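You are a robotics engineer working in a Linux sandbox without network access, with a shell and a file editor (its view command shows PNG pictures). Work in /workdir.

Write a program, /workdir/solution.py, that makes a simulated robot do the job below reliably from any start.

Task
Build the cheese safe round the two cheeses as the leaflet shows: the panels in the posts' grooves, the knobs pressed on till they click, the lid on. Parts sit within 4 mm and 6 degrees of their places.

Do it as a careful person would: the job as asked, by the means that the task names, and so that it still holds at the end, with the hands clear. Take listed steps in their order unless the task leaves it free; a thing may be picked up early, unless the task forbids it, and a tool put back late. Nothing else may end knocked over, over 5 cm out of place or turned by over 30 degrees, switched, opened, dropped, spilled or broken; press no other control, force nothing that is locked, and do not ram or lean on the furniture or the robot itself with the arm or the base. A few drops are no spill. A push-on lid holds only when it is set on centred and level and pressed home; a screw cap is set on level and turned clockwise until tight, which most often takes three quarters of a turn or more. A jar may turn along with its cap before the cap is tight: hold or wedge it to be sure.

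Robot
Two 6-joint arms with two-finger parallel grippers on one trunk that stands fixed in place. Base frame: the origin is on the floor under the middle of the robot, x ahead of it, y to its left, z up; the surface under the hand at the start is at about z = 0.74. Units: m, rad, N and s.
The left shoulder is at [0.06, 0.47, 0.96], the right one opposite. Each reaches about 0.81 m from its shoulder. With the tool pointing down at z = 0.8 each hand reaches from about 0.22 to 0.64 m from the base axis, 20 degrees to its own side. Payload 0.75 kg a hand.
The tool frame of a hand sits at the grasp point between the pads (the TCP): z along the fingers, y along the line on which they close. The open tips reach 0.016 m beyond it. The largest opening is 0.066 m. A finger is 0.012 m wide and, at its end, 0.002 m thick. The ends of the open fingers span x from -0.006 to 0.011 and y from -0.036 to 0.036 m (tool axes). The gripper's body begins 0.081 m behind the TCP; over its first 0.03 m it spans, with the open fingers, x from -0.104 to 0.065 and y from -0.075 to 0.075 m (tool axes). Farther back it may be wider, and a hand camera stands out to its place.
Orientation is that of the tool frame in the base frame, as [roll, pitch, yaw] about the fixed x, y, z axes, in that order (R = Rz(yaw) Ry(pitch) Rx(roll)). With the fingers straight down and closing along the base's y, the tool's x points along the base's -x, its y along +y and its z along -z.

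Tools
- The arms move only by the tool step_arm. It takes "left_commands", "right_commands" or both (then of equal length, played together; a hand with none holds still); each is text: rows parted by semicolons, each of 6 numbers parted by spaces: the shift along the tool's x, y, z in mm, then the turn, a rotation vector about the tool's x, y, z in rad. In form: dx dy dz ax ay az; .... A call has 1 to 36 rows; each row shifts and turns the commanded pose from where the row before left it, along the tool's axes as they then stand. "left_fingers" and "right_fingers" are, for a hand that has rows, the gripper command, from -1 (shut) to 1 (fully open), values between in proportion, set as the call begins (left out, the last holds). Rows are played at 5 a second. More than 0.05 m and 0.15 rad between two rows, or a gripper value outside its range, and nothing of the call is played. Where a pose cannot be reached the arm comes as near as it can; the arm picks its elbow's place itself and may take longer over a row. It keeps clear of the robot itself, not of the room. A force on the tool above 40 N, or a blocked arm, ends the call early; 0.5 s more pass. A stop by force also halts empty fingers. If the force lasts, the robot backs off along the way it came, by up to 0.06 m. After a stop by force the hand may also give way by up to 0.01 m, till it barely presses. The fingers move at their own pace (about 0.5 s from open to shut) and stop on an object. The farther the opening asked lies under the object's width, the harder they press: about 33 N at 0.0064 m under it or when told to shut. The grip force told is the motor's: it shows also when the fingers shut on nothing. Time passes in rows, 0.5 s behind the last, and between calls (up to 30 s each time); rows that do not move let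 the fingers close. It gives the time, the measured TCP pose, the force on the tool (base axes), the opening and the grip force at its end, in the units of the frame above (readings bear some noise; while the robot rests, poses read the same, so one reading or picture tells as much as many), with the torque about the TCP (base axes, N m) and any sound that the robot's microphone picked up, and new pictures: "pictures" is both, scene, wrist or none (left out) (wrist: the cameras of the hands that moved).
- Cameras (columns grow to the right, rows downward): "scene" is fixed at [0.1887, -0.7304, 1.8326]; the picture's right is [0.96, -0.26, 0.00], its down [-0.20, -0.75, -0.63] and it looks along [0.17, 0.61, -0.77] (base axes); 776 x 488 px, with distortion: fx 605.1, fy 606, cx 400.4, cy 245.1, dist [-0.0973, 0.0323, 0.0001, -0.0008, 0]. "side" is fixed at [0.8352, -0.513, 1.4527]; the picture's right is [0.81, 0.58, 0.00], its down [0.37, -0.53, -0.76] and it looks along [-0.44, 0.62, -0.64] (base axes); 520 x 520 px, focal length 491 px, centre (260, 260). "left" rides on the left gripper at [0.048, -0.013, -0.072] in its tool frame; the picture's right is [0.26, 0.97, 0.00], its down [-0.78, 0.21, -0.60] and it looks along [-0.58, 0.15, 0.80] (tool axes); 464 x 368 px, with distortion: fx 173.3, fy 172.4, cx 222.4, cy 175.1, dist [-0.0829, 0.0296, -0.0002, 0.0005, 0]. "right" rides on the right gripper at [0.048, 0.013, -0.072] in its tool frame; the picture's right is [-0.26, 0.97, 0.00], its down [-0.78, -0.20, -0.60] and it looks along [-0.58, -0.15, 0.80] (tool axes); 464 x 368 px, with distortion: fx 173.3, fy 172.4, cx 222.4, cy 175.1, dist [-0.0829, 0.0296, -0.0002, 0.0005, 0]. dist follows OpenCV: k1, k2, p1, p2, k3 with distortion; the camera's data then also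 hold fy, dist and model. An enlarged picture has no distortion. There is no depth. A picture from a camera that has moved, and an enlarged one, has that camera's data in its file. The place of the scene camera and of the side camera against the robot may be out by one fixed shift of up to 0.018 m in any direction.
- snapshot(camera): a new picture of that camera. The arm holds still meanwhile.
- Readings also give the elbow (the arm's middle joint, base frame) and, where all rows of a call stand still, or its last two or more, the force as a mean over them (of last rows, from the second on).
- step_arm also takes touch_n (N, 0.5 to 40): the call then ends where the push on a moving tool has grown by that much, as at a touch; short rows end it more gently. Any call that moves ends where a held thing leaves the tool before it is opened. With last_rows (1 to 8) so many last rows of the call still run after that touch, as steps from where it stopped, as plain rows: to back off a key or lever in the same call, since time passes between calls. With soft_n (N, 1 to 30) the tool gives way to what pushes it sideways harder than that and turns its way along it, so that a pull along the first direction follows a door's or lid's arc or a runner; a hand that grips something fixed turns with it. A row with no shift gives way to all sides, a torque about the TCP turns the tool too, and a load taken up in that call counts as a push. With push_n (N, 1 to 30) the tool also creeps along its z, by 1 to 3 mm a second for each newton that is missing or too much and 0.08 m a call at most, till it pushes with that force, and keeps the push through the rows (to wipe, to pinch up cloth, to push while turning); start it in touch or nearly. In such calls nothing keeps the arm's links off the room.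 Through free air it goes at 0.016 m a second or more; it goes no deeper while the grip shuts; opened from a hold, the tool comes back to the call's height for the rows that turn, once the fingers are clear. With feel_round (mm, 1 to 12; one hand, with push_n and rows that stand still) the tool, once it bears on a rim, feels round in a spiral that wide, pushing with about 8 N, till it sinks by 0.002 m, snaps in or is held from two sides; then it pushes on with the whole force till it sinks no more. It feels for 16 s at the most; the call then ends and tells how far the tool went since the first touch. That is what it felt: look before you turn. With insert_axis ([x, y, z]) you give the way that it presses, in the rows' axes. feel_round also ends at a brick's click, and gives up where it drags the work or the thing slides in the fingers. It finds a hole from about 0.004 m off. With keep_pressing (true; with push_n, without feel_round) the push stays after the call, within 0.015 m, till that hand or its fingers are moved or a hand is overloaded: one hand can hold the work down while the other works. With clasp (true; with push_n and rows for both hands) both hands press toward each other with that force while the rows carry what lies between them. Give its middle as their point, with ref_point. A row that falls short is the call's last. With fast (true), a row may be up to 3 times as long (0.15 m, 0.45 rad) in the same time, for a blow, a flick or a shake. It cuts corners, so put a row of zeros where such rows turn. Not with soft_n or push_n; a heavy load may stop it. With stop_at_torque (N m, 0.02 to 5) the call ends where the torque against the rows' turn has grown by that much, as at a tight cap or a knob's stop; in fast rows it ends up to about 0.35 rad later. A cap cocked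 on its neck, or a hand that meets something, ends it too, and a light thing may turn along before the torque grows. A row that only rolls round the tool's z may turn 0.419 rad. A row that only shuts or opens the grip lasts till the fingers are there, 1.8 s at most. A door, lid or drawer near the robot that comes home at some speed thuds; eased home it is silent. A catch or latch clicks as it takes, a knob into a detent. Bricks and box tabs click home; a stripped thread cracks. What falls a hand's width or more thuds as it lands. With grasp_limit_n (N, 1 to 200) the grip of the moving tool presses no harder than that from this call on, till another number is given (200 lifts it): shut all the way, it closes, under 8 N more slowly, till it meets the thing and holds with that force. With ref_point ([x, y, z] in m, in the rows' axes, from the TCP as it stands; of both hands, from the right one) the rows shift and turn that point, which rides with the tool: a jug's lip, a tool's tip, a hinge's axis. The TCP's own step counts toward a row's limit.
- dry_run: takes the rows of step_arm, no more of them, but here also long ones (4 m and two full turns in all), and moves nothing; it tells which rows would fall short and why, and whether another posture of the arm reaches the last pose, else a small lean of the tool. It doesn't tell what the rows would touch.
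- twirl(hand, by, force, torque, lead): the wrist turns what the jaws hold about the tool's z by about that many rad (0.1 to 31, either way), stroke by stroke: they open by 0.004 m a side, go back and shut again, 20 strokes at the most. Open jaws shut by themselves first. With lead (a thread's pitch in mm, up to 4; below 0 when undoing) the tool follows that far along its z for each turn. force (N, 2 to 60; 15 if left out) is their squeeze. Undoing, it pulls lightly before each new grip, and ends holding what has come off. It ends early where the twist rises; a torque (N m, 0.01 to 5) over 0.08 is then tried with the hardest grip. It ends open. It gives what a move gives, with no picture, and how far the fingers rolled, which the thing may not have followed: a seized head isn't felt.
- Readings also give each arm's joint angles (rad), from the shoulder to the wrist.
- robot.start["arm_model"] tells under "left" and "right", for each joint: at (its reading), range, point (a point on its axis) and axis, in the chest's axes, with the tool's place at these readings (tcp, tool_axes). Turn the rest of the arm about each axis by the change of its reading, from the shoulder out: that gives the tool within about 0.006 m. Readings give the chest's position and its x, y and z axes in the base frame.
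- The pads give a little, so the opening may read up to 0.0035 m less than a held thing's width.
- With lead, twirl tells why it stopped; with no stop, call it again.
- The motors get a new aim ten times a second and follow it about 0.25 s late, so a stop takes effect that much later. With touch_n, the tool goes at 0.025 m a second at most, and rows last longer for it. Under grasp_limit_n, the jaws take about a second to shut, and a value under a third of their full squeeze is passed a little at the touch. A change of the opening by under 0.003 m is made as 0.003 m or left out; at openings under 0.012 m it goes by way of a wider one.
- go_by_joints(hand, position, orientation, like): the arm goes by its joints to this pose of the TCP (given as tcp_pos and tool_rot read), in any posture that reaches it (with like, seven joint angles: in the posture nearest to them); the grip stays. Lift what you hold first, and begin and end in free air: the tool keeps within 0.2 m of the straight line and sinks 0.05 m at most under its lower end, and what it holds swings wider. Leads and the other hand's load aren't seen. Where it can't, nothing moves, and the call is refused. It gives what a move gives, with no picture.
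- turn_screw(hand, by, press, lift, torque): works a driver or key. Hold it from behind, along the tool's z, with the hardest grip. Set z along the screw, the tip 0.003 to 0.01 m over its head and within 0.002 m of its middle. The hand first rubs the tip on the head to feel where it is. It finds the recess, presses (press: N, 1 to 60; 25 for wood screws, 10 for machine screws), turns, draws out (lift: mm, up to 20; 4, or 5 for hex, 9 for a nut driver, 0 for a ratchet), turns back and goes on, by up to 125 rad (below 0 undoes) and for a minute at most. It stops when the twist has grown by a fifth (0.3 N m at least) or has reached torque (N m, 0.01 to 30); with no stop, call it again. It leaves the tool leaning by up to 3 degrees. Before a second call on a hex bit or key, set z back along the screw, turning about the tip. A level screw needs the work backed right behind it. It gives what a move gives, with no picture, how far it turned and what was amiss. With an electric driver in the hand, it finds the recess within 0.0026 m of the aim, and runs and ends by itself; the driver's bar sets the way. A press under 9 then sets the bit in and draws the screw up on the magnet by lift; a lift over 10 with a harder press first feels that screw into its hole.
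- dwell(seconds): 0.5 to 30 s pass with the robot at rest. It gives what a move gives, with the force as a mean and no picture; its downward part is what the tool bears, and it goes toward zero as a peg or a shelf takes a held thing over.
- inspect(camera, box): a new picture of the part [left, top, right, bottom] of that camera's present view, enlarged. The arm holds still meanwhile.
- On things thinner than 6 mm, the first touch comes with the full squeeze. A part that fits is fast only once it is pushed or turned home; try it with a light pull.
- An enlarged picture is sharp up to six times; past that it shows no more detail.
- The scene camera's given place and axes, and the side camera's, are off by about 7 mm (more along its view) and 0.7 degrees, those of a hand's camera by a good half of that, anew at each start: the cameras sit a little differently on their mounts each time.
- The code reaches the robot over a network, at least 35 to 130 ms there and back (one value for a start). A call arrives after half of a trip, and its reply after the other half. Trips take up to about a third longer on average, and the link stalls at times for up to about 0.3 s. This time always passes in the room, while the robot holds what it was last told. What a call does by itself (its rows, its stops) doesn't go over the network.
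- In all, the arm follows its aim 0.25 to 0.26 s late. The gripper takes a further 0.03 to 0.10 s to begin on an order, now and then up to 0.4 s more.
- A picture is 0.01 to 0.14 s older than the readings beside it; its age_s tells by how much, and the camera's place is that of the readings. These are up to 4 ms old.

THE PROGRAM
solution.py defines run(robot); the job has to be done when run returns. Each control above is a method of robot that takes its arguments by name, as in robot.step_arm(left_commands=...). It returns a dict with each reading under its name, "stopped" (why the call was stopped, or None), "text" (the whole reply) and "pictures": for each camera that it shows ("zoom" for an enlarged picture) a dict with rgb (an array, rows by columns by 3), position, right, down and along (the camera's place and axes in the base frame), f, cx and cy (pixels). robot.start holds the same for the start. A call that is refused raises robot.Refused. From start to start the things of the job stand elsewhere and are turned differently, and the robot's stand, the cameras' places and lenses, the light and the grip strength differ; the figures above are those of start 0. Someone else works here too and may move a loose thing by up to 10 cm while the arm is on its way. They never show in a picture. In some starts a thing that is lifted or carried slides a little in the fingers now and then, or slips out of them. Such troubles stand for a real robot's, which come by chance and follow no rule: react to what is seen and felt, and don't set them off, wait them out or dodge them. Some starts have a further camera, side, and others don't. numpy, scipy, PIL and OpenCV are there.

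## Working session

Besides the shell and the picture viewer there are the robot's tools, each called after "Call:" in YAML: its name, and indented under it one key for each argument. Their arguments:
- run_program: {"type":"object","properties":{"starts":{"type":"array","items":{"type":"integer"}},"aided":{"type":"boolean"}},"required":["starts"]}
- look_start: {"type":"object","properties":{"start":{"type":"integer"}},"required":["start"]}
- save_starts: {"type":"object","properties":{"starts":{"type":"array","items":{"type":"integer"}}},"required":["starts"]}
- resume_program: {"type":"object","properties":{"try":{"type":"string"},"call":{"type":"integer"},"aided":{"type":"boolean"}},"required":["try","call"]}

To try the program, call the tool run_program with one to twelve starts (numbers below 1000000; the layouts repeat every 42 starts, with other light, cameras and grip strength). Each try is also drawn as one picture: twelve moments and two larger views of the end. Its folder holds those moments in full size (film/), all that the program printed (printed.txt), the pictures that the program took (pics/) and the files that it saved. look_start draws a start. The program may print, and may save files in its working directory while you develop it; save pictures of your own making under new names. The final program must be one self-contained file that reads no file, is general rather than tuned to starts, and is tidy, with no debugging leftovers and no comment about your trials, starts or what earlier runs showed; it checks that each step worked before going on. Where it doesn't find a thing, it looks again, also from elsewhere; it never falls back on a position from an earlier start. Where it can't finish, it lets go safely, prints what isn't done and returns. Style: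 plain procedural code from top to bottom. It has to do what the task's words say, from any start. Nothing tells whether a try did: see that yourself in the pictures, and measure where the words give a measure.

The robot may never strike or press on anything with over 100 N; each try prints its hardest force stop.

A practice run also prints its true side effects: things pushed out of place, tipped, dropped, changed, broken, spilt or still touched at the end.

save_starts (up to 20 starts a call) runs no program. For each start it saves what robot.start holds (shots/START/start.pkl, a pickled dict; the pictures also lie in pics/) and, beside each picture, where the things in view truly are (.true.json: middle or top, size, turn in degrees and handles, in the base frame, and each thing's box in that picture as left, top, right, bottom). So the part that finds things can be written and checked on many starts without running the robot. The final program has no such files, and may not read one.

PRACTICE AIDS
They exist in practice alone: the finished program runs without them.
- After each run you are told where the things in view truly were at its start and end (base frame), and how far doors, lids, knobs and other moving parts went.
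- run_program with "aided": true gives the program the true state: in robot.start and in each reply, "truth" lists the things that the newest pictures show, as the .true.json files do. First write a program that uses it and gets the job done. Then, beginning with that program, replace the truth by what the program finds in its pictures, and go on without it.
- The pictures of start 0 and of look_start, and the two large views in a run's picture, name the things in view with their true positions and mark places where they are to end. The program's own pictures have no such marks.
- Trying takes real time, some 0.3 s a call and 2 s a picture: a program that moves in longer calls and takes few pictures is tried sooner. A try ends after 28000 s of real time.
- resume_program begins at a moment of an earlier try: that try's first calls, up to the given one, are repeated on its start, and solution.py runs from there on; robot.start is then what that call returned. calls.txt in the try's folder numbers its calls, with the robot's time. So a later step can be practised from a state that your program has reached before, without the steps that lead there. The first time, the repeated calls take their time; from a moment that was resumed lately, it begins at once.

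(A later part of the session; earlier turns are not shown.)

```bash
cd /workdir && cat dev/src/80_skills.py
```

```text
# ---------------------------------------------------------------- taking and setting

def holds(hand, thing):
    return abs(ARM[hand]['width'] - size_of(thing, 'width')) < (2.9 * MM if size_of(thing, 'width') < 0.01 else 5 * MM)


def lower(hand, T, step=7 * MM, give=3.5 * MM):
    """Moves the tool straight to T in short steps.  Gives how far short of T it was held up, or 0."""
    start = tool_at(hand)
    length = norm(T[:3, 3] - start[:3, 3])
    way, n = unit(T[:3, 3] - start[:3, 3]), int(length / step) + 1
    for left in np.linspace(length, 0, n + 1)[1:]:
        through = glide(hand, shift(*-left * way) @ T, 0.4 * length / n + 1e-4, learn=False)
        short = (T[:3, 3] - tool_at(hand)[:3, 3]) @ way
        if not through or short > left + give:
            return max(short, 1e-4)
    return 0.0


def approach(hand, thing, grasp):
    """Brings the open fingers round a thing, looking at it on the way."""
    held = holder_of(thing)
    anchor(hand, ARM[hand]['aim'])
    travel(hand, thing['pose'] @ grasp @ shift(z=-BACK), size_of(thing, 'opening'))
    for back in (0.022, 0.0):
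        rest(hand)
        if back and not held:
            watch_table(hand)
        before = thing['pose']
        pictures = close_ups([hand], [thing])
        if not held:
            group = group_of(root_thing(thing))
            locate(group, hand, pictures + (close_ups([hand], group) if len(group) > 1 and back else []))
        if held or thing['on']:
            fit = fit_freely(thing, pictures, hand, thing['pose'] @ grasp, [3 * MM] * 3 + [0.04] * 3)
            if not convincing(fit):
                thing['lost'] = not held
                raise Trouble('the %s is not seen clearly' % thing['kind'])
            set_pose(thing, fit['pose'])
        if norm((before @ grasp - thing['pose'] @ grasp)[:3, 3]) > 0.01:
            raise Moved('the %s has moved' % thing['kind'])
        T = thing['pose'] @ grasp
        if back:
            glide(hand, T @ shift(z=-back))
            settle(hand, T @ shift(z=-back), within=1.2 * MM)
        elif lower(hand, T, 0.012, 5.5 * MM):
            glide(hand, T @ shift(z=-BACK))
            thing['failed'].append(grasp)
            raise Trouble('the fingers met something at the %s' % thing['kind'])
    settle(hand, T, within=1.0 * MM, tries=3)


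def close_on(hand, thing):
    rest(hand, 2, fingers=0.0)
    rest(hand, 2)
    if not holds(hand, thing):
        thing['failed'].append(inv(thing['pose']) @ tool_at(hand))
        let_go(hand, size_of(thing, 'opening'))
        raise Trouble('the grip on the %s failed' % thing['kind'])


def take_hold(hand, thing):
    ARM[hand].update(held=thing, grip=inv(tool_at(hand)) @ thing['pose'])
    thing.update(on=None, seated=False)


def let_go(hand, opening):
    """Opens the fingers and draws them back."""
    ARM[hand].update(held=None, grip=None)
    rest(hand, 2, fingers=opening)
    glide(hand, tool_at(hand) @ shift(z=-BACK), 0.008)


def check_hold(hand):
    """Lets the arm come to rest and makes sure that the hand still holds its thing."""
    thing = ARM[hand]['held']
    rest(hand)
    if ARM[hand]['width'] < 1.2 * MM:
        ARM[hand].update(held=None, grip=None)
        thing['lost'] = True
        raise Trouble('the %s has slipped out of the hand' % thing['kind'])


def pick(hand, thing, grasp):
    park(OTHER[hand])
    approach(hand, thing, grasp)
    close_on(hand, thing)
    take_hold(hand, thing)
    glide(hand, shift(z=LIFT) @ tool_at(hand), 0.005)
    check_hold(hand)
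    measure_grip(hand, close_ups([hand] + fixed_cameras(), [thing]))


def best_goal(hand, places, rise):
    """Of the held thing's poses in these places, the cost of the one that suits the grip best, and that pose."""
    thing, goals = ARM[hand]['held'], [(np.inf, None)]
    for slack, extra in ((0.0, 0), (0.05, 2)):
        stance = stance_of(hand, thing, rise, slack=slack)
        goals += [(extra + stance(T @ inv(ARM[hand]['grip'])), T) for T in like_poses(thing, places)]
    return min(goals, key=lambda goal: goal[0])


def set_into(hand, holder, seats, rise, entry):
    """Sets the held thing into the one of the holder's seats that suits the grip best, and lets go.  Gives the seat.

    The thing is brought rise above it and starts to enter it entry above it.
    """
    thing = ARM[hand]['held']
    goal = best_goal(hand, seats, rise)[1]
    if goal is None:
        raise Trouble('the %s cannot be set in with this grip' % thing['kind'])
    seat = inv(holder['pose']) @ goal
    tool = lambda height: shift(z=height) @ holder['pose'] @ seat @ inv(ARM[hand]['grip'])
    ends = lambda: apply(ARM[hand]['grip'], size_of(thing, 'ends'))

    def look():
        check_hold(hand)
        there = [thing, new_thing(thing['kind'], holder['pose'] @ seat)] if rise < 0.1 else [thing]
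        pictures = close_ups([hand] + fixed_cameras(), there, 0.015)
        measure_grip(hand, pictures)
        locate(group_of(holder), hand, pictures + close_ups([hand], group_of(holder)))

    travel(hand, tool(rise))
    look()
    for _ in range(3):
        glide(hand, tool(entry + 4 * MM), 0.005)
        settle(hand, tool(entry + 4 * MM), ends(), 1.2 * MM)
        look()
        settle(hand, tool(entry + 4 * MM), ends())
        if lower(hand, tool(0)) < (5 if thing['kind'] == 'knob' else 3) * MM:
            check_hold(hand)
            let_go(hand, size_of(thing, 'opening'))
            thing.update(pose=holder['pose'] @ seat, on=holder)
            return seat
    glide(hand, tool(rise), 0.005)
    raise Trouble('the %s does not go into its place' % thing['kind'])


def check_seat(hand, thing, seat):
    """Measures a part that has been let go and notes it as seated if it sits right."""
    base = THINGS[0]
    thing['seated'] = False
    rest(hand)
    pictures = close_ups([hand] + fixed_cameras(), [thing], 0.015)
    locate(group_of(base), hand, pictures + close_ups([hand], group_of(base)))
    fit = fit_freely(thing, pictures, hand, thing['pose'], [3 * MM] * 3 + [0.05] * 3)
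    thing.update(pose=fit['pose'], lost=not convincing(fit))
    miss = untwist(inv(base['pose'] @ seat) @ fit['pose'])
    if thing['lost'] or norm(miss[:2]) > 2.8 * MM or abs(miss[2]) > 3.2 * MM or norm(miss[3:]) > 0.09:
        raise Trouble('the %s does not sit right' % thing['kind'])
    thing.update(pose=base['pose'] @ seat @ twist(miss * (1, 1, 0, 0, 0, 0) * (thing['kind'] in ('saucer', 'cheese'))), seated=True)


def clicked():
    return 'snap' in LINK['heard'] or 'click' in LINK['heard']


def press_home(hand, knob):
    """Presses a knob straight down with the shut fingertips, harder step by step, till it clicks."""
    grasp = plan_carry(hand, knob)[1]
    R = (tool_at(hand) if grasp is None else knob['pose'] @ grasp)[:3, :3]
    tip = np.array([2.5 - 5.5 * np.clip(R[2, 0] / 0.15, -1, 1), 0, 16]) * MM
    T = pose(R, apply(knob['pose'], np.array([0, 0, 23 * MM])) - R @ tip)
    travel(hand, shift(z=0.015) @ T, 0.0)
    glide(hand, shift(z=5 * MM) @ T, 0.004)
    settle(hand, shift(z=5 * MM) @ T, tip[None])
    glide(hand, T, 0.003, learn=False)
    points, axes, tool = joint_axes(hand, ARM[hand]['q'])
    q, lever = ARM[hand]['q'], -np.cross(axes, apply(tool, tip) - points)[:, 2]
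    forth, back = friction_lag(hand, q, 1), friction_lag(hand, q, -1)
    start = q + (forth + back) / 2 + (forth - back) / 2 * np.clip(lever / 0.02, -1, 1)
    for force in range(3, 60, 3):
        if not send(hand, [start + force * lever / STIFFNESS] * 2) or clicked() or LINK['reply'][hand + '_contact_force'][2] > 34:
            break
    glide(hand, shift(z=0.035) @ T, 0.008, learn=False)
    rest(hand, 2, fingers=size_of(knob, 'opening'))


def set_down(hand, T):
    """Stands the held thing on the table at T."""
    thing = ARM[hand]['held']
    T = best_goal(hand, [T], LIFT)[1]
    if T is None:
        raise Trouble('the %s cannot be set down with this grip' % thing['kind'])
    tool = lambda height: shift(z=height) @ T @ inv(ARM[hand]['grip'])
    travel(hand, tool(LIFT))
    check_hold(hand)
    measure_grip(hand, close_ups([hand], [thing]))
    watch_table(hand)
    glide(hand, tool(8 * MM), 0.006)
    if lower(hand, tool(-1 * MM), 5 * MM) > 8 * MM:
        glide(hand, tool(LIFT), 0.006)
        raise Trouble('the %s met something on its way down' % thing['kind'])
    check_hold(hand)
    thing['pose'] = pose(rz(yaw_of(thing['pose'])), (*thing['pose'][:2, 3], TABLE))
    let_go(hand, size_of(thing, 'opening'))
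    rest(hand)
    locate([thing], hand, close_ups([hand], [thing]))


def hand_over(giver, thing, second, meeting):
    taker = OTHER[giver]
    travel(giver, meeting @ inv(ARM[giver]['grip']))
    check_hold(giver)
    measure_grip(giver, close_ups([giver] + fixed_cameras(), [thing]))
    approach(taker, thing, second)
    close_on(taker, thing)
    take_hold(taker, thing)
    let_go(giver, size_of(thing, 'opening'))
    park(giver)
    check_hold(taker)
    measure_grip(taker, close_ups([taker] + fixed_cameras(), [thing]))


def slide_base(hand, grasp, site):
    base = THINGS[0]
    park(OTHER[hand])
    approach(hand, base, grasp)
    close_on(hand, base)
    grip, group = inv(tool_at(hand)) @ base['pose'], group_of(base)
    glide(hand, site @ inv(grip), 0.005, learn=False)
    T = tool_at(hand) @ grip
    move_things(group, pose(rz(yaw_of(T)), (*T[:2, 3], TABLE)) @ inv(base['pose']))
    glide(hand, tool_at(hand) @ shift(z=-0.5 * MM), learn=False)
    let_go(hand, size_of(base, 'opening'))
    rest(hand)
    locate(group, hand, close_ups([hand] + fixed_cameras(), group))
```

```bash
cd /workdir && cat dev/t48.py | head -30; for r in 017 018; do for d in runs/${r}_start*; do echo "$d: $(grep -A12 'approach left saucer' $d/log.txt | grep 'closed\|grip moved\|left the tool' | awk '{ if ($3=="closed") printf "C%s ", $4; else if ($3=="grip") printf "g%s/%s ", $5, $7; else printf "SLIP " }')"; done; done
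```

```text
from ld import *
run,a,b,name=sys.argv[1],int(sys.argv[2]),int(sys.argv[3]),sys.argv[4]
D=load(run); ck(run); last=None
for e in D:
    if a<=e['call']<=b:
        if e['tag']=='step' and '-s' in sys.argv: print(e['call'],'%.0f'%e['t'],e['hand'],(tool_at(e['hand'],e['q'])[:3,3]*1000).round(0),'w%.1f'%(e['w']*1000))
        if e['tag']=='pic':
            s=[(t['centre'],t['yaw'],t.get('tilt')) for t in e['truth'] if name in t['name']]
            if s and s!=last: print(e['call'],s); last=s
runs/017_start1: 
runs/017_start10: 
runs/017_start3: 
runs/017_start4: 
runs/017_start6: 
runs/017_start7: 
runs/017_start8: 
runs/017_start9: 
runs/018_start1: 
runs/018_start2: 
runs/018_start3: 
runs/018_start4: 
runs/018_start6: 
runs/018_start7: 
runs/018_start8: 
runs/018_start9: 
```

```bash
cd /workdir && cat dev/src/50_motion.py
```

```text
# ---------------------------------------------------------------- moving

PARK = {'left': downward((0.22, 0.56, 1.08), 0.3), 'right': downward((0.22, -0.56, 1.08), -0.3)}


def friction_lag(hand, q, way):
    """How far the command has to lead each joint that moves the given way (1 or -1)."""
    load = abs(weight_torque(hand, q)[1])
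    ahead = np.array([0.003, 0.008 - 0.0017 * load, 0.004, 0.004, 0.004, 0.004]) + ARM[hand]['lag'][0]
    back = np.array([-0.003, -0.014 - 0.0037 * load, -0.011, -0.004, -0.004, -0.004]) + ARM[hand]['lag'][1]
    return np.where(way > 0, ahead, back)


def send(hand, aims, fingers=None, **options):
    """Commands a series of joint aims, one row each.  Tells whether they were all played."""
    arm, rows = ARM[hand], []
    last = arm['command']
    for aim in aims:
        T = links(hand, aim)[2]
        whole = untwist(inv(last) @ T)
        n = int(max(norm(whole[:3]) / 0.048, norm(whole[3:]) / 0.145)) + 1
        rows += [between(last, T, (k + 1) / n) for k in range(n)]
        last = T
    if fingers is not None:
        options[hand + '_fingers'] = float(np.clip(2 * fingers / OPENING - 1, -1, 1))
    for first in range(0, len(rows), 36):
        poses = [arm['command']] + rows[first:first + 36]
        steps = [untwist(inv(A) @ B) for A, B in zip(poses, poses[1:])]
        options[hand + '_commands'] = ';'.join('%.4f %.4f %.4f %.6f %.6f %.6f' % (*s[:3] / MM, *s[3:]) for s in steps)
        reply = take_readings(LINK['robot'].step_arm(**options))
        if reply['stopped']:
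            arm.update(command=read_tool(reply, hand), aim=arm['q'], stopped=reply['stopped'].split(';')[0])
            anchor(hand, arm['q'] + (friction_lag(hand, arm['q'], 1) + friction_lag(hand, arm['q'], -1)) / 2)
            return False
        arm['command'] = poses[-1]
    arm['aim'] = aims[-1]
    return True


def anchor(hand, q):
    """Goes by joints to q; after that the robot's commanded pose is known exactly."""
    T = links(hand, q)[2]
    angles = Rotation.from_matrix(T[:3, :3]).as_euler('xyz')
    try:
        reply = take_readings(LINK['robot'].go_by_joints(
            hand=hand, position=T[:3, 3].tolist(), orientation=angles.tolist(), like=np.insert(q, 2, 0).tolist()))
    except LINK['robot'].Refused:
        return
    ARM[hand].update(command=read_tool(reply, hand) if reply['stopped'] else T, aim=ARM[hand]['q'] if reply['stopped'] else q)


def follow(hand, path, learn=True, **options):
    """Moves through joint vectors, one a row, leading each joint by its friction.  Tells whether it got through."""
    arm = ARM[hand]
    start = mark = arm['q']
    aim, way, aims = arm['aim'], np.zeros(6), []
    for q in path:
        moves = np.abs(q - mark) > 0.0008
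        way = np.where(moves, np.sign(q - mark), way)
        lag = friction_lag(hand, q, way)
        if len(path) == 1:
            lag = way * np.maximum(way * lag - 0.0015, way * (aim - mark))
        aim, mark = np.where(moves, q + lag, aim), np.where(moves, q, mark)
        aims.append(aim)
    if not send(hand, aims + [aim], **options):
        return False
    if learn:
        surplus = np.clip(aim - arm['q'] - friction_lag(hand, arm['q'], way), -0.008, 0.008)
        for side, sign in enumerate((1, -1)):
            arm['lag'][side] += 0.3 * surplus * ((way == sign) & (np.abs(arm['q'] - start) > 0.004))
    return True


def rest(hand, rows=1, **options):
    return send(hand, [ARM[hand]['aim']] * rows, **options)


def travel_of(hand, a, b):
    """Roughly how far the hand and what it holds sweep between two joint vectors."""
    return float(norm((a - b) * (0.5, 0.55, 0.45, 0.25, 0.3, 0.17)))


def straight(hand, A, B, step):
    """Joint vectors along the straight line from one tool pose to another, or None if it leaves the reach."""
    whole = untwist(inv(A) @ B)
    n = int(max(norm(whole[:3]), 0.2 * norm(whole[3:])) / step) + 1
    path = [joints_for(hand, between(A, B, (k + 1) / n), 0.08) for k in range(n)]
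    return None if any(q is None for q in path) else path


def glide(hand, T, step=0.012, **options):
    """Moves the tool straight to T.  Tells whether it got through without a stop."""
    path = straight(hand, tool_at(hand), T, step)
    if path is None:
        raise Trouble('a straight move is out of reach')
    return follow(hand, path, **options)


def settle(hand, T, points=np.zeros((1, 3)), within=0.8 * MM, tries=5):
    """Nudges the joints till the given points of the tool frame lie where they do with the tool at T."""
    for _ in range(tries):
        miss = (apply(tool_at(hand), points) - apply(T, points)) * (1, 1, 0.6)
        if norm(miss).max() < within or not glide(hand, T):
            return


# ---------------------------------------------------------------- keeping clear

def obstacles(hand, leave_out=()):
    """The solids that a hand has to keep clear of."""
    things = [t for t in THINGS if t is not ARM[hand]['held'] and not any(t is s for s in leave_out)]
    return solids(shapes_of(things) + list(ROOM.values()) + arm_shapes(OTHER[hand]))


def hand_points(width, load=None, grip=None):
    """Skin points in the tool frame: of the hand at this opening, and of a thing held at the pose grip."""
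    items = finger_shapes(np.eye(4), width) + [(PALM, np.eye(4))]
    if load is not None:
        items.append((SHAPE[load['kind']], grip))
    return np.concatenate([apply(T, shape['points']) for shape, T in items])


def room_at(hand, q, points, scene):
    forearm = apply(links(hand, q)[1], FOREARM['points'])
    return min(clearance(apply(tool_at(hand, q), points), scene), clearance(forearm, scene))


def find_route(hand, goal, width, wish=0.022):
    """Joint vectors to pass on straight joint moves that lead to goal, if possible wish clear of everything."""
    arm, scene = ARM[hand], obstacles(hand)
    points = hand_points(width, arm['held'], arm['grip'])
    ends = [(q, room_at(hand, q, points, scene)) for q in (arm['q'], goal)]

    def clear(a, b):
        n = int(travel_of(hand, a, b) / 0.015) + 1
        for share in sorted(np.arange(1, n + 1) / n, key=lambda s: (s * 7.3) % 1):
            q = a + (b - a) * share
            need = min([wish] + [room - 0.003 + 0.15 * max(0, travel_of(hand, q, end) - 0.04) for end, room in ends])
            if room_at(hand, q, points, scene) < need:
                return False
        return True

    if clear(arm['q'], goal):
        return [goal]
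    trees, random = ([[arm['q']]], [[goal]]), np.random.default_rng(0)
    for attempt in range(240):
        own, other = trees[attempt % 2], trees[1 - attempt % 2]
        branch = own[random.integers(len(own))] if attempt > 40 else own[0]
        T = tool_at(hand, branch[-1])
        step = random.uniform((-0.03, -0.03, 0.02), (0.03, 0.03, 0.18))
        step += unit((SHOULDER[hand] - T[:3, 3]) * (1, 1, 0)) * random.uniform(-0.02, 0.12) * (attempt > 6)
        q = joints_for(hand, shift(*step) @ T if attempt % 10 < 8 else T @ shift(z=-random.uniform(0.02, 0.08)))
        if q is None or not clear(branch[-1], q):
            continue
        own.append(branch + [q])
        for match in sorted(other, key=lambda b: travel_of(hand, q, b[-1]) - 3 * tool_at(hand, b[-1])[2, 3])[:2]:
            if clear(q, match[-1]):
                route = own[-1] + match[::-1]
                return (route[::-1] if attempt % 2 else route)[1:]
    if wish > 0.01:
        return find_route(hand, goal, width, 0.008)
    raise Trouble('no free way for the %s arm' % hand)


def travel(hand, T, fingers=None):
    """Takes the tool through free air to T, setting off and arriving gently."""
    arm, goal = ARM[hand], joints_for(hand, T, 0.05)
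    if goal is None:
        raise Trouble('out of reach for the %s arm' % hand)
    route = np.array([arm['q']] + find_route(hand, goal, max(arm['width'], fingers or 0)))
    marks = np.r_[0, np.cumsum([travel_of(hand, a, b) + 1e-9 for a, b in zip(route, route[1:])])]
    path, done = [], 0.0
    while done < marks[-1]:
        done += min(0.024 if arm['held'] else 0.034, 0.006 + 0.6 * done, 0.005 + 0.45 * (marks[-1] - done))
        path.append(np.array([np.interp(done, marks, column) for column in route.T]))
    if not follow(hand, path, fingers=fingers):
        raise Trouble('the %s arm was stopped: %s' % (hand, arm['stopped']))
    if travel_of(hand, arm['q'], goal) > 0.025:
        anchor(hand, arm['q'])
        raise Trouble('the %s arm did not arrive' % hand)


def park(hand):
    if norm(tool_at(hand)[:3, 3] - PARK[hand][:3, 3]) > 0.05:
        travel(hand, PARK[hand])
```

```bash
cd /workdir && for d in runs/017_start* runs/018_start*; do echo "$d: $(awk '/ approach /{k=$5} /closed/{ if(k=="saucer") printf "| C%s ", $4} /grip moved/{ if(k=="saucer") printf "%s/%s ", $5, $7} /! step_arm.*left the tool/{printf "SLIP(%s) ",k}' $d/log.txt)"; done; python dev/t48.py 018_start1 139 160 saucer -s; sed -n 1,60p dev/src/20_shapes.py
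```

```text
runs/017_start1: | C3.4 1.5/3.4 0.7/3.4 0.7/3.4 | C3.7 1.4/3.7 0.8/3.7 0.7/3.7 
runs/017_start10: | C3.0 1.8/3.0 1.2/2.7 1.9/2.7 | C3.0 1.6/3.0 SLIP(saucer) | C3.0 3.0/2.2 1.9/2.2 2.2/2.2 2.4/2.2 
runs/017_start3: | C2.2 1.1/2.2 0.9/2.2 1.7/2.2 | C3.8 1.4/3.8 0.5/3.8 0.6/3.8 
runs/017_start4: | C2.9 1.5/2.7 0.8/2.6 1.4/2.6 | C3.6 1.7/3.6 0.8/3.6 0.7/3.6 
runs/017_start6: | C2.3 1.0/2.3 0.4/2.3 0.3/2.3 | C3.4 1.2/3.4 0.7/3.4 1.4/3.4 
runs/017_start7: | C2.4 1.9/2.2 0.8/2.2 1.5/2.2 | C2.2 2.2/2.2 0.9/2.2 0.5/2.2 
runs/017_start8: | C3.1 3.1/3.1 0.6/3.1 0.7/3.1 | C3.7 0.8/3.7 1.0/3.7 1.4/3.7 
runs/017_start9: | C2.3 1.2/2.3 0.9/2.3 0.9/2.3 | C3.6 1.0/3.6 0.7/3.5 0.2/3.5 
runs/018_start1: | C3.2 2.4/3.2 SLIP(saucer) | C3.4 SLIP(saucer) | C3.4 1.7/3.4 SLIP(saucer) | C4.3 3.3/2.3 0.5/2.3 0.7/2.3 | C3.7 1.1/3.6 0.8/3.6 0.6/3.6 
runs/018_start2: | C3.7 2.0/3.6 SLIP(saucer) | C3.6 2.1/3.6 0.7/3.6 1.2/3.6 | C3.2 1.8/3.2 1.9/3.2 1.2/3.2 
runs/018_start3: | C2.2 1.5/2.2 1.0/2.2 1.4/2.2 | C3.2 1.3/3.2 0.8/3.2 0.5/3.2 
runs/018_start4: | C3.6 1.2/3.6 0.6/3.6 0.7/3.6 | C3.6 1.1/3.6 1.0/3.6 0.8/3.6 
runs/018_start6: | C2.7 0.3/2.7 0.6/2.7 0.5/2.7 | C3.2 1.0/3.2 0.6/3.2 1.5/3.2 
runs/018_start7: | C2.4 1.2/2.4 1.0/2.4 1.5/2.4 | C2.6 1.9/2.6 0.8/2.4 0.2/2.4 
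runs/018_start8: | C3.4 2.2/3.4 0.9/3.4 0.8/3.4 | C3.4 1.7/3.4 0.8/3.4 2.1/3.4 SLIP(cheese) 
runs/018_start9: | C2.3 2.0/2.3 0.8/2.3 1.2/2.3 | C3.6 0.6/3.6 0.6/3.5 0.4/3.5 
139 277 left [497. 659. 766.] w15.2
140 278 left [499. 661. 766.] w15.2
141 279 left [498. 660. 766.] w15.2
142 280 left [497. 661. 767.] w3.2
143 281 left [497. 661. 766.] w3.2
144 283 left [497. 660. 800.] w3.2
145 284 left [497. 660. 800.] w3.2
146 [([0.34, 0.611, 0.75], 96.0, 0), ([0.493, 0.697, 0.783], -159.0, 1)]
150 288 left [536. 600. 836.] w0.0
151 289 left [536. 600. 836.] w0.0
152 [([0.34, 0.611, 0.75], 96.0, 0), ([0.496, 0.646, 0.75], 175.0, 0)]
156 294 left [ 353.  600. 1080.] w0.0
158 298 left [ 507.  510. 1077.] w0.0
160 302 left [ 434.  349. 1076.] w0.0
# ---------------------------------------------------------------- shapes (drawn in mm)
# A shape has edges (two ends and two face normals) to fit to pictures, convex solids that hide and
# collide, and points on its skin that are tested against the solids of other shapes.

WOOD, YELLOW, RED, GREEN, DARK, BARE = range(6)
FACES = 28
BOX_SIDES = np.r_[np.eye(3), -np.eye(3)]


def square(half, z, at=(0, 0), half_y=None):
    half_y = half if half_y is None else half_y
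    return np.array([[at[0] + i * half, at[1] + j * half_y, z] for i, j in ((1, -1), (1, 1), (-1, 1), (-1, -1))], float)


def circle(radius, z, at=(0, 0), n=36):
    a = np.arange(n) * 2 * np.pi / n
    return np.c_[at[0] + radius * np.cos(a), at[1] + radius * np.sin(a), np.full(n, z)]


def block(low, high):
    return np.array(list(itertools.product(*zip(low, high))), float)


def loft(loops, first=-1, last=1):
    """Edges of the skin through the loops; first and last tell whether the end faces look up or down."""
    L = np.array(loops, float)
    N, n = np.roll(L, -1, 1), L.shape[1]
    F = unit(np.cross(N[1:] - L[:-1], L[1:] - N[:-1]))
    C = np.concatenate([np.tile((0, 0, first), (1, n, 1)), F, np.tile((0, 0, last), (1, n, 1))])
    around = np.stack([L, N, C[:-1], C[1:]], 2).reshape(-1, 4, 3)
    along = np.stack([L[:-1], L[1:], F, np.roll(F, 1, 1)], 2).reshape(-1, 4, 3)
    return np.concatenate([around, along])


def lathe(profile, at=(0, 0), first=-1, last=1):
    return loft([circle(r, z, at) for r, z in profile], first, last)


def drums(profile):
    return [np.r_[circle(*a, n=12), circle(*b, n=12)] for a, b in zip(profile, profile[1:])]


def fourfold(items):
    return [np.array(item, float) @ rz(k * np.pi / 2).T for k in range(4) for item in items]


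def make_shape(hulls, skins=(), gap=8, smooth=None):
    """hulls: the corners of each solid; skins: (colour, edges) pairs; gap: spacing of the skin points.

    Skins of the colour smooth show only their outlines.
    """
    planes, balls, points = [], [], []
    for corners in hulls:
        hull = ConvexHull(corners)
        box = np.c_[BOX_SIDES, -(corners @ BOX_SIDES.T).max(0)]
        faces = np.unique(np.round(np.r_[hull.equations, box], 5) + 0.0, axis=0)
        planes.append(np.r_[faces, np.tile((0, 0, 0, -1e4), (FACES - len(faces), 1))])
        middle = (corners.min(0) + corners.max(0)) / 2
        balls.append(np.r_[middle, norm(corners - middle).max()])
        for a, b, c in corners[hull.simplices]:
```

```bash
cd /workdir && for d in runs/018_start*; do echo "$d: $(awk '/ approach /{k=$5} /closed/{ printf "|%s ", substr(k,1,2)} /grip moved/{ if ($5>2.5) printf "%s ", $5 } /! step_arm.*left the tool/{printf "SLIP "}' $d/log.txt)"; done; cat dev/src/75_measure.py
```

```text
runs/018_start1: |sa SLIP |sa SLIP |sa SLIP |sa 3.3 |sa |fr |kn |ba |kn |kn |ch |ch 3.8 |ch |ch 14.1 |po |po |po |po |pa |pa 3.5 |pa 3.9 |pa 3.0 11.7 |fr |kn |kn |kn |kn |li 2.7 |li 2.7 
runs/018_start2: |sa SLIP |sa |sa 
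runs/018_start3: |sa |sa |fr |kn |ba |kn |kn |ch 4.9 |ch |ch 5.1 |ch |po |po |po |po |pa 5.4 5.5 |pa |pa 3.7 |pa 5.2 5.2 |pa 5.1 |pa 6.9 4.9 |pa 3.2 3.9 |fr |kn |kn |kn |kn |li 3.0 3.3 |li 
runs/018_start4: |sa |sa |fr |kn 2.8 3.0 |ba |ba |kn |ch |ch |ch |po |po |po |po |pa 2.7 9.8 |pa 3.4 |pa 2.8 |pa |pa 5.0 
runs/018_start6: |sa |sa |fr |ba |ch |ch |ch |ch |po |po |po |po |pa |pa 3.8 |pa 4.0 |pa 5.6 |fr |kn |kn |kn |kn |li 2.9 |li 
runs/018_start7: |sa |sa |fr |ba |ba |kn |kn |ch |ch |ch |ch |po |po |po |po |pa 4.5 |pa 6.4 |pa 3.6 |pa 5.2 7.1 
runs/018_start8: |sa |sa |fr |ba |kn |ch SLIP |ch |ch |ch |ch |po |po |po |po |pa 15.3 |pa |pa 4.5 |pa 2.6 |pa 3.1 2.8 |pa 5.2 3.3 |fr |kn 2.9 |kn |kn |kn |kn 3.1 |li 3.2 |li 2.6 
runs/018_start9: |sa |sa |fr |ba |ba |kn |ch |ch |ch |ch |po |po |po |po |pa 3.5 |pa 2.9 |pa 4.5 |pa 3.9 |pa 4.0 |fr |kn |kn |kn |kn |li 7.2 3.7 |li 
# ---------------------------------------------------------------- measuring at close range

FINE = (3, 2, 1.3, 0.8, 0.5, 0.4, 0.3)


class Moved(Trouble):
    """A thing is not where it was; it has been found again."""


def fixed_cameras():
    return [name for name in CAMERA if name not in HANDS]


def close_ups(names, things, margin=8 * MM):
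    corners = corners_of(things)
    points = np.concatenate([corners + step for step in margin * BOX_SIDES])
    return [picture for picture in (take_picture(name, points[::max(1, len(points) // 300)]) for name in names) if picture]


def set_pose(thing, T):
    """Notes a measured pose; for a held thing that also tells how it lies in the hand."""
    thing['pose'] = T
    for hand in HANDS:
        if ARM[hand]['held'] is thing:
            ARM[hand]['grip'] = inv(tool_at(hand)) @ T


def watch_table(hand):
    """Makes sure that the table still looks as it did when the hand's way was planned."""
    moved = take_stock([hand] + fixed_cameras())
    if moved:
        raise Moved('the %s has moved' % moved[0]['kind'])


def held_body(hand):
    """The held thing as a body that can slide and swing between the pads."""
    thing = ARM[hand]['held']
    swing = 0.05 if thing['kind'] in ROUND + ('lid', 'frame') else 0.02
    return shapes_of([thing]), tool_at(hand) @ PAD, [4 * MM, 1.5 * MM, 4 * MM, swing, 0.1, swing]


def locate(things, hand, pictures):
    """Measures a group of things anew, together with what the hand holds.  Searches for the group if it has moved."""
    held = [ARM[hand]['held']] if ARM[hand]['held'] else []
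    place = lambda: things[0]['pose'][:3, 3]
    measure = lambda: fit_bodies([standing_body(things, 3 * MM)] + [held_body(hand) for _ in held], pictures,
                                 shapes_of(all_but(things + held)), FINE, hand)
    move_things(things, resting_pose(things[0]) @ inv(things[0]['pose']))
    before, fits = place(), measure()
    if fits[0]['match'] < 0.6 or not convincing(fits[0]):
        views = [take_picture(name) for name in [hand] + fixed_cameras()]
        find_group(things, views, around(before, 0.14), all_but(things))
        if norm(place() - before) > 0.012:
            raise Moved('the %s has moved' % things[0]['kind'])
        fits = measure()
    if not convincing(fits[0]):
        things[0]['lost'] = True
        raise Trouble('the %s is not where it was' % things[0]['kind'])
    move_things(things, fits[0]['motion'])
    for thing, fit in zip(held, fits[1:]):
        set_pose(thing, fit['motion'] @ thing['pose'])


def fit_freely(thing, pictures, hand, frame, spread, starts=()):
    """The best fit of one thing from its noted pose and, if that does not convince, from other starts."""
    best = None
    for start in [np.eye(4)] + [frame @ twist(x) @ inv(frame) for x in starts]:
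        fit = fit_edges([(SHAPE[thing['kind']], start @ thing['pose'])], pictures, frame, spread, shapes_of(all_but([thing])), FINE, hand)
        fit['pose'] = fit['motion'] @ start @ thing['pose']
        if best is None or merit_of(fit) > merit_of(best):
            best = fit
        if best['match'] + best['share'] > 1.42 and convincing(best):
            break
    if thing['kind'] in ROUND:
        best['pose'] = best['pose'] @ pose(rz(yaw_of(inv(best['pose']) @ thing['pose'])))
    return best


def measure_grip(hand, pictures):
    """Measures how the held thing lies between the pads, where it can slide and swing."""
    thing = ARM[hand]['held']
    starts = [(x * MM, 0, z * MM, 0, turn, 0) for x, z in ((0, 0), (0, 6), (5, 3), (-5, 3))
              for turn in (0, 0.08, -0.08, 0.2, -0.2)][1:]
    fit = fit_freely(thing, pictures, hand, *held_body(hand)[1:], starts)
    if not convincing(fit):
        raise Trouble('the %s is not seen in the hand' % thing['kind'])
    moved = norm(corners_of([thing]) - apply(fit['pose'], SHAPE[thing['kind']]['corners'])).max()
    set_pose(thing, fit['pose'])
    return moved


def turn_to_grooves(post, pictures):
    """Turns a post's model by quarters till its grooves lie where the pictures show them.  Gives the lead of that turn."""
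    scores = []
    for turn in turns(4):
        T, score = post['pose'] @ turn, 0
        for picture in pictures:
            X, uv, normal, tint = edge_samples([(SHAPE['post'], T)], picture, shapes_of(all_but([post])), 3000)
            local = np.abs(apply(inv(T), X))
            groove = (local[:, :2].min(1) < 6 * MM) & (local[:, :2].max(1) > 5 * MM) & (local[:, 2] > 0.07)
            if groove.sum() > 5:
                sigma = max(0.8, 0.4 * MM * picture['lens']['f'][0] / norm(T[:3, 3] + 0.11 * T[:3, 2] - picture['pose'][:3, 3]))
                found, weight = edge_candidates(picture, uv[groove], normal[groove], tint[groove], sigma)
                score += ((weight * np.exp(-0.5 * (found / sigma) ** 2)).max(1) - 0.25).sum()
        scores.append(score)
    set_pose(post, post['pose'] @ turns(4)[int(np.argmax(scores))])
    return np.diff(np.sort(scores))[-1]
```

```bash
cd /workdir && cat dev/ld.py; cat dev/ed.py; cat dev/t33.py; cat dev/simall.sh; sed -n 1,200p dev/src/65_things.py
```

```text
import sys,pickle,glob,copy,cv2,numpy as np,time
sys.path.insert(0,'/workdir/dev')
import sol
from sol import *
from mont import montage
np.set_printoptions(linewidth=200,suppress=True,precision=2)
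def rundir(n): return sorted(glob.glob('/workdir/runs/%s'%n if '_start' in n else '/workdir/runs/*_start%s'%n))[-1]
def load(n):
    d=rundir(n); f=open(d+'/dump.pkl','rb'); out=[]
    while True:
        try: e=pickle.load(f); e['dir']=d; out.append(e)
        except (EOFError,pickle.UnpicklingError): return out
def restore(st):
    st=copy.deepcopy(st)
    for k in ('ARM','CAMERA','ROOM'): getattr(sol,k).clear(); getattr(sol,k).update(st[k])
    sol.THINGS[:]=st['THINGS']
def full(p,d):
    p=dict(p); p['rgb']=cv2.imread('%s/p%04d.png'%(d,p['id']))[:,:,::-1].copy(); p['blurred']={}
    p['robot']=list(zip([FINGER,FINGER,PALM,FOREARM,UPPER_ARM]*2,p['robot'])); return p
def overlay(p,items,others=(),sc=1,im=None,col=(255,255,0)):
    im=cv2.resize(p['rgb'][:,:,::-1],None,fx=sc,fy=sc,interpolation=cv2.INTER_CUBIC).copy() if im is None else im
    if items:
        X,uv,n,t=edge_samples(list(items),p,list(others),3000)
        for u in (uv+.5)*sc-.5: cv2.circle(im,(int(round(u[0]*16)),int(round(u[1]*16))),9,col,-1,cv2.LINE_AA,4)
    return im
def wire(p,shape,T,im,sc=1,col=(0,255,255)):
    for u in (pixels(p['lens'],apply(inv(p['pose'])@T,shape['points']))+.5)*sc-.5:
        if abs(u).max()<5000: cv2.circle(im,(int(round(u[0]*16)),int(round(u[1]*16))),9,col,-1,cv2.LINE_AA,4)
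def ck(run,call=None):
    fs=sorted(glob.glob(rundir(run)+'/ck*.pkl'),key=lambda f:int(f.split('ck')[-1][:-4])); st=pickle.load(open(rundir(run)+'/ck%d.pkl'%call if call else fs[-1],'rb')); restore(st); LINK.update(st['LINK']); return st
def sub(p,*pairs):
    p='/workdir/dev/src/'+p; s=open(p).read()
    for a,b in zip(pairs[::2],pairs[1::2]):
        assert a in s,(p,a); s=s.replace(a,b)
    open(p,'w').write(s)
def cut(p,a,b,new):
    p='/workdir/dev/src/'+p; s=open(p).read(); i=s.index(a); j=s.index(b,i) if b else len(s); open(p,'w').write(s[:i]+new+s[j:])
from t32 import *
P=lambda X:np.c_[(0.75-X[:,1])*530,(0.8-X[:,0])*530].astype(np.int32)
def save(n): pickle.dump(copy.deepcopy(dict(ARM=ARM,CAMERA=CAMERA,THINGS=THINGS,ROOM=ROOM,LINK=LINK)),open('/workdir/dev/states/%s.pkl'%n,'wb'))
def back(n): st=pickle.load(open('/workdir/dev/states/%s.pkl'%n,'rb')); restore(st); LINK.update(st['LINK'])
def show(names):
    ims=[]
    for n in names:
        back(n); im=draw(n); ims.append(im)
        for p in P(table_spots(0.0,0.01,[],-1)[0]): im[p[1],p[0]]=(150,150,150)
        for h,c in (('left',(255,150,150)),('right',(255,150,255))):
            for r in (0.52,0.66): cv2.circle(im,(int((0.75-SHOULDER[h][1])*530),int((0.8-SHOULDER[h][0])*530)),int(r*530),c,1)
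    while len(ims)%3: ims.append(ims[-1]*0)
    cv2.imwrite('/workdir/dev/m1.png',np.vstack([np.hstack(ims[i:i+3]) for i in range(0,len(ims),3)]))
if __name__=='__main__':
  for s in [a for a in sys.argv[1:] if a!='r']:
    if '_' in s: ck(s.split(':')[0],int(s.split(':')[1]) if ':' in s else None)
    else: setup(int(s))
    OUT.clear(); t0=time.time()
    for h in HANDS: ARM[h].update(held=None,grip=None,width=0.066)
    try:
        for k in SEATS:
            job(k)
    except Trouble as e: OUT.append('FAIL %s'%e); save('f'+s.split(':')[0])
    print(s,' '.join(OUT).replace('(0.0)','').replace('(0.1)',''),'%.0fs'%(time.time()-t0),flush=True)
#!/bin/bash
# runs a frozen copy of the planner over layouts in the background -> a.txt b.txt
cd /workdir/dev; cp sol.py simdir/; for f in t32 t33 off ld mont; do sed "s#sys.path.insert(0,'/workdir/dev')#sys.path.insert(0,'/workdir/dev/simdir')#" $f.py > simdir/$f.py; done
export OMP_NUM_THREADS=1 OPENBLAS_NUM_THREADS=1
cd simdir; A=(); B=(); i=0; for s in ${2:-$(seq 0 39)}; do if (( i++ % 2 )); then B+=($s); else A+=($s); fi; done
nohup python t33.py $1 ${A[@]} > ../a.txt 2>&1 &
nohup python t33.py $1 ${B[@]} > ../b.txt 2>&1 &
# ---------------------------------------------------------------- keeping track of the things
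# A thing has a kind, a pose and the thing that it sits in ('on'; None on the table or in a hand).  Also noted:
# whether it is seated in the safe, its slot in a rack ('home'), whether it is lost, and the grasps that failed on it.

ROUND = ('saucer', 'cheese', 'knob')
LOOKOUTS = {'left': ((0.34, 0.62), (0.5, 0.5), (0.42, 0.3), (0.32, 0.12)),
            'right': ((0.34, -0.4), (0.5, -0.34), (0.42, -0.14))}


def new_thing(kind, T=shift(z=TABLE), on=None):
    return dict(kind=kind, pose=T, on=on, seated=False, home=on and (on, inv(on['pose']) @ T), lost=False, failed=[])


def root_thing(thing):
    return root_thing(thing['on']) if thing['on'] else thing


def holder_of(thing):
    return next((hand for hand in HANDS if ARM[hand]['held'] is thing), None)


def group_of(thing):
    """The thing and all that sits in it."""
    return [thing] + [t for child in THINGS if child['on'] is thing for t in group_of(child)]


def all_but(things):
    return [t for t in THINGS if not any(t is s for s in things)]


def corners_of(things):
    return np.concatenate([apply(T, shape['corners']) for shape, T in shapes_of(things)])


def move_things(things, motion):
    for thing in things:
        thing['pose'] = motion @ thing['pose']


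def displacement(thing, T):
    """How far the thing's corners lie from the nearest ones of a like thing at the pose T."""
    corners = SHAPE[thing['kind']]['corners']
    return norm(apply(thing['pose'], corners)[:, None] - apply(T, corners)).min(1).max()


def level_pose(thing):
    return pose(rz(yaw_of(thing['pose'])), thing['pose'][:3, 3] * (1, 1, 0))


def resting_pose(thing):
    """The thing's pose on the table without the small lean and lift that measuring gives it."""
    return level_pose(thing) @ shift(z=TABLE) if lean_of(thing['pose']) < 0.05 else thing['pose']


def standing_body(things, slack):
    """Things as one body that may have slid by slack on the table.  Those inside the safe's walls are left out."""
    walled = any(thing['kind'] == 'panel' for thing in things)
    turn = 1e-4 if things[0]['kind'] in ROUND and lean_of(things[0]['pose']) < 0.5 else 0.06
    return (shapes_of([thing for thing in things if not (walled and thing['kind'] in ROUND)]),
            shift(*things[0]['pose'][:3, 3]), [slack, slack, 1 * MM, 1e-3, 1e-3, turn])


def convincing(fit):
    matched = fit['match'] > 0.5 or fit['share'] > 0.72 and fit['count'] > 200
    return matched and fit['count'] >= 20 and fit['colour'] > (0.4 if fit['count'] > 600 else 0.55)


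def merit_of(fit):
    return (fit['match'] + fit['share']) / 2 * fit['colour']


def best_views(views, point, count):
    """The views that show the point largest, well inside the picture and not behind the robot."""
    def size(view):
        seen = apply(inv(view['pose']), point[None])
        if not inside(view['lens'], pixels(view['lens'], seen), 15)[0] or hidden(point[None], view['pose'][:3, 3], solids(view['robot']))[0]:
            return 0
        return view['lens']['f'][0] / norm(seen[0])
    return sorted(views, key=size)[-count:]


def find_group(things, views, area, known):
    """Searches the area for things that form one body, in a place that none of the known things takes up.

    Moves them there and gives the merit of the match, or 0 if they are not found.
    """
    origin, kind = level_pose(things[0]), things[0]['kind']
    upright = lean_of(things[0]['pose']) < 0.5 or lean_of(things[0]['pose']) > 2.6
    period = 1 if kind in ROUND and upright else 90 if kind in ('frame', 'lid') else 360
    yaws = yaw_of(origin) + np.radians(np.arange(0, period, 4))
    taken, before = solids(shapes_of(known)), [t['pose'] for t in things]
    alike = [t for t in known if t['kind'] in ROUND and TINT[t['kind']] == TINT[kind]]
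    places = search(cuts_of(things, origin), views, area, yaws, 8, 0.02, alike)
    best, merit, first = before, 0.0, None
    for score, place in places:
        for thing, T in zip(things, before):
            thing['pose'] = place @ inv(origin) @ T
        cores = solids(shapes_of(things))[1][:, :3]
        if score < max(0.35 if kind == 'knob' else 0.2, 0.75 * (first or 0)) or clearance(cores, taken) < 0:
            continue
        pictures = best_views(views, things[0]['pose'][:3, 3], 5)
        fit, = fit_bodies([standing_body(things, 4 * MM)], pictures, shapes_of(all_but(things)), (4, 2.5, 1.5, 1))
        if convincing(fit) and score * merit_of(fit) > merit:
            best, merit = [fit['motion'] @ t['pose'] for t in things], score * merit_of(fit)
            first = first or score
    for thing, T in zip(things, best):
        thing['pose'] = T
    return merit


def in_place(things, views):
    """Whether one of the views shows the things where they are noted, or none of them shows that place at all."""
    shown = False
    for view in best_views(views, things[0]['pose'][:3, 3], 3)[::-1]:
        fit, = fit_bodies([standing_body(things, 4 * MM)], [view], shapes_of(all_but(things)), (4, 2.5, 1.5, 1))
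        place = things[0]['pose'][:3, 3]
        if fit['match'] > 0.62 and fit['colour'] > 0.55 and norm(apply(fit['motion'], place) - place) < 0.01:
            return True
        shown |= fit['count'] >= 16
    return not shown


def take_stock(names):
    """Looks with these cameras whether anything on the table has moved, and notes where to.  Gives what has."""
    views, moved = [take_picture(name) for name in names], []
    for thing in [t for t in THINGS if not (t['on'] or t['lost'] or holder_of(t))]:
        group, before = group_of(thing), thing['pose']
        if not in_place(group, views) and find_group(group, views, around(before[:3, 3], 0.13), all_but(group)):
            if displacement(thing, before) > 0.012:
                moved.append(thing)
            else:
                move_things(group, before @ inv(thing['pose']))
    return moved


def look_round(jitter=0.0):
    """Whole views of the table from both hands' lookouts and from the fixed cameras."""
    views = []
    for hand in HANDS:
        park(OTHER[hand])
        for x, y in LOOKOUTS[hand]:
            target = np.array([x + 0.05 + jitter, y - jitter, TABLE])
            eye = target + unit((SHOULDER[hand] - target) * (1, 1, 0)) * (0.1 + jitter) + (0, 0, 0.4)
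            travel(hand, gaze(eye, target, hand, 0.0, ahead=0.1))
            views.append(take_picture(hand))
    park('right')
    return views + [take_picture(name) for name in CAMERA if name not in HANDS]


def survey(base, views):
    """Finds all the parts."""
    THINGS.append(new_thing('base', base))
    post_rack, panel_rack = new_thing('post_rack'), new_thing('panel_rack')
    wanted = [[new_thing('frame')], [new_thing('lid')],
              [panel_rack] + [new_thing('panel', shift(y=y * MM, z=TABLE + 5 * MM), panel_rack) for _, y in PANEL_SLOTS],
              [post_rack] + [new_thing('post', shift(x=x * MM, z=TABLE + 22 * MM), post_rack) for x, _ in POST_SLOTS]]
    wanted += [[new_thing(kind)] for kind in ['saucer'] * 2 + ['cheese'] * 2 + ['knob'] * 4]
    views = views[::4]
    for jitter in (0.0, 0.05, -0.04):
        views = views + look_round(jitter)
        for things in list(wanted):
            if find_group(things, views, WHOLE_TABLE, THINGS):
                THINGS.extend(things)
                wanted = [other for other in wanted if other is not things]
        if not wanted:
            break
    else:
        raise Trouble('not found: ' + ', '.join(things[-1]['kind'] for things in wanted))
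    ground = corners_of(THINGS)[:, :2]
    LINK['ground'] = ConvexHull(ground).equations
    LINK['middle'] = base[1, 3]
    near = ground[np.abs(ground[:, 1] - base[1, 3]) < 0.12, 0].max()
    lean = pose(ry(0.3), (max(near + 0.025, 0.66), base[1, 3], TABLE))
    ROOM['leaflet'] = box_shape((0, -0.25, -0.05), (0.3, 0.4, 0.4))[0], lean
    del ROOM['unknown']
```

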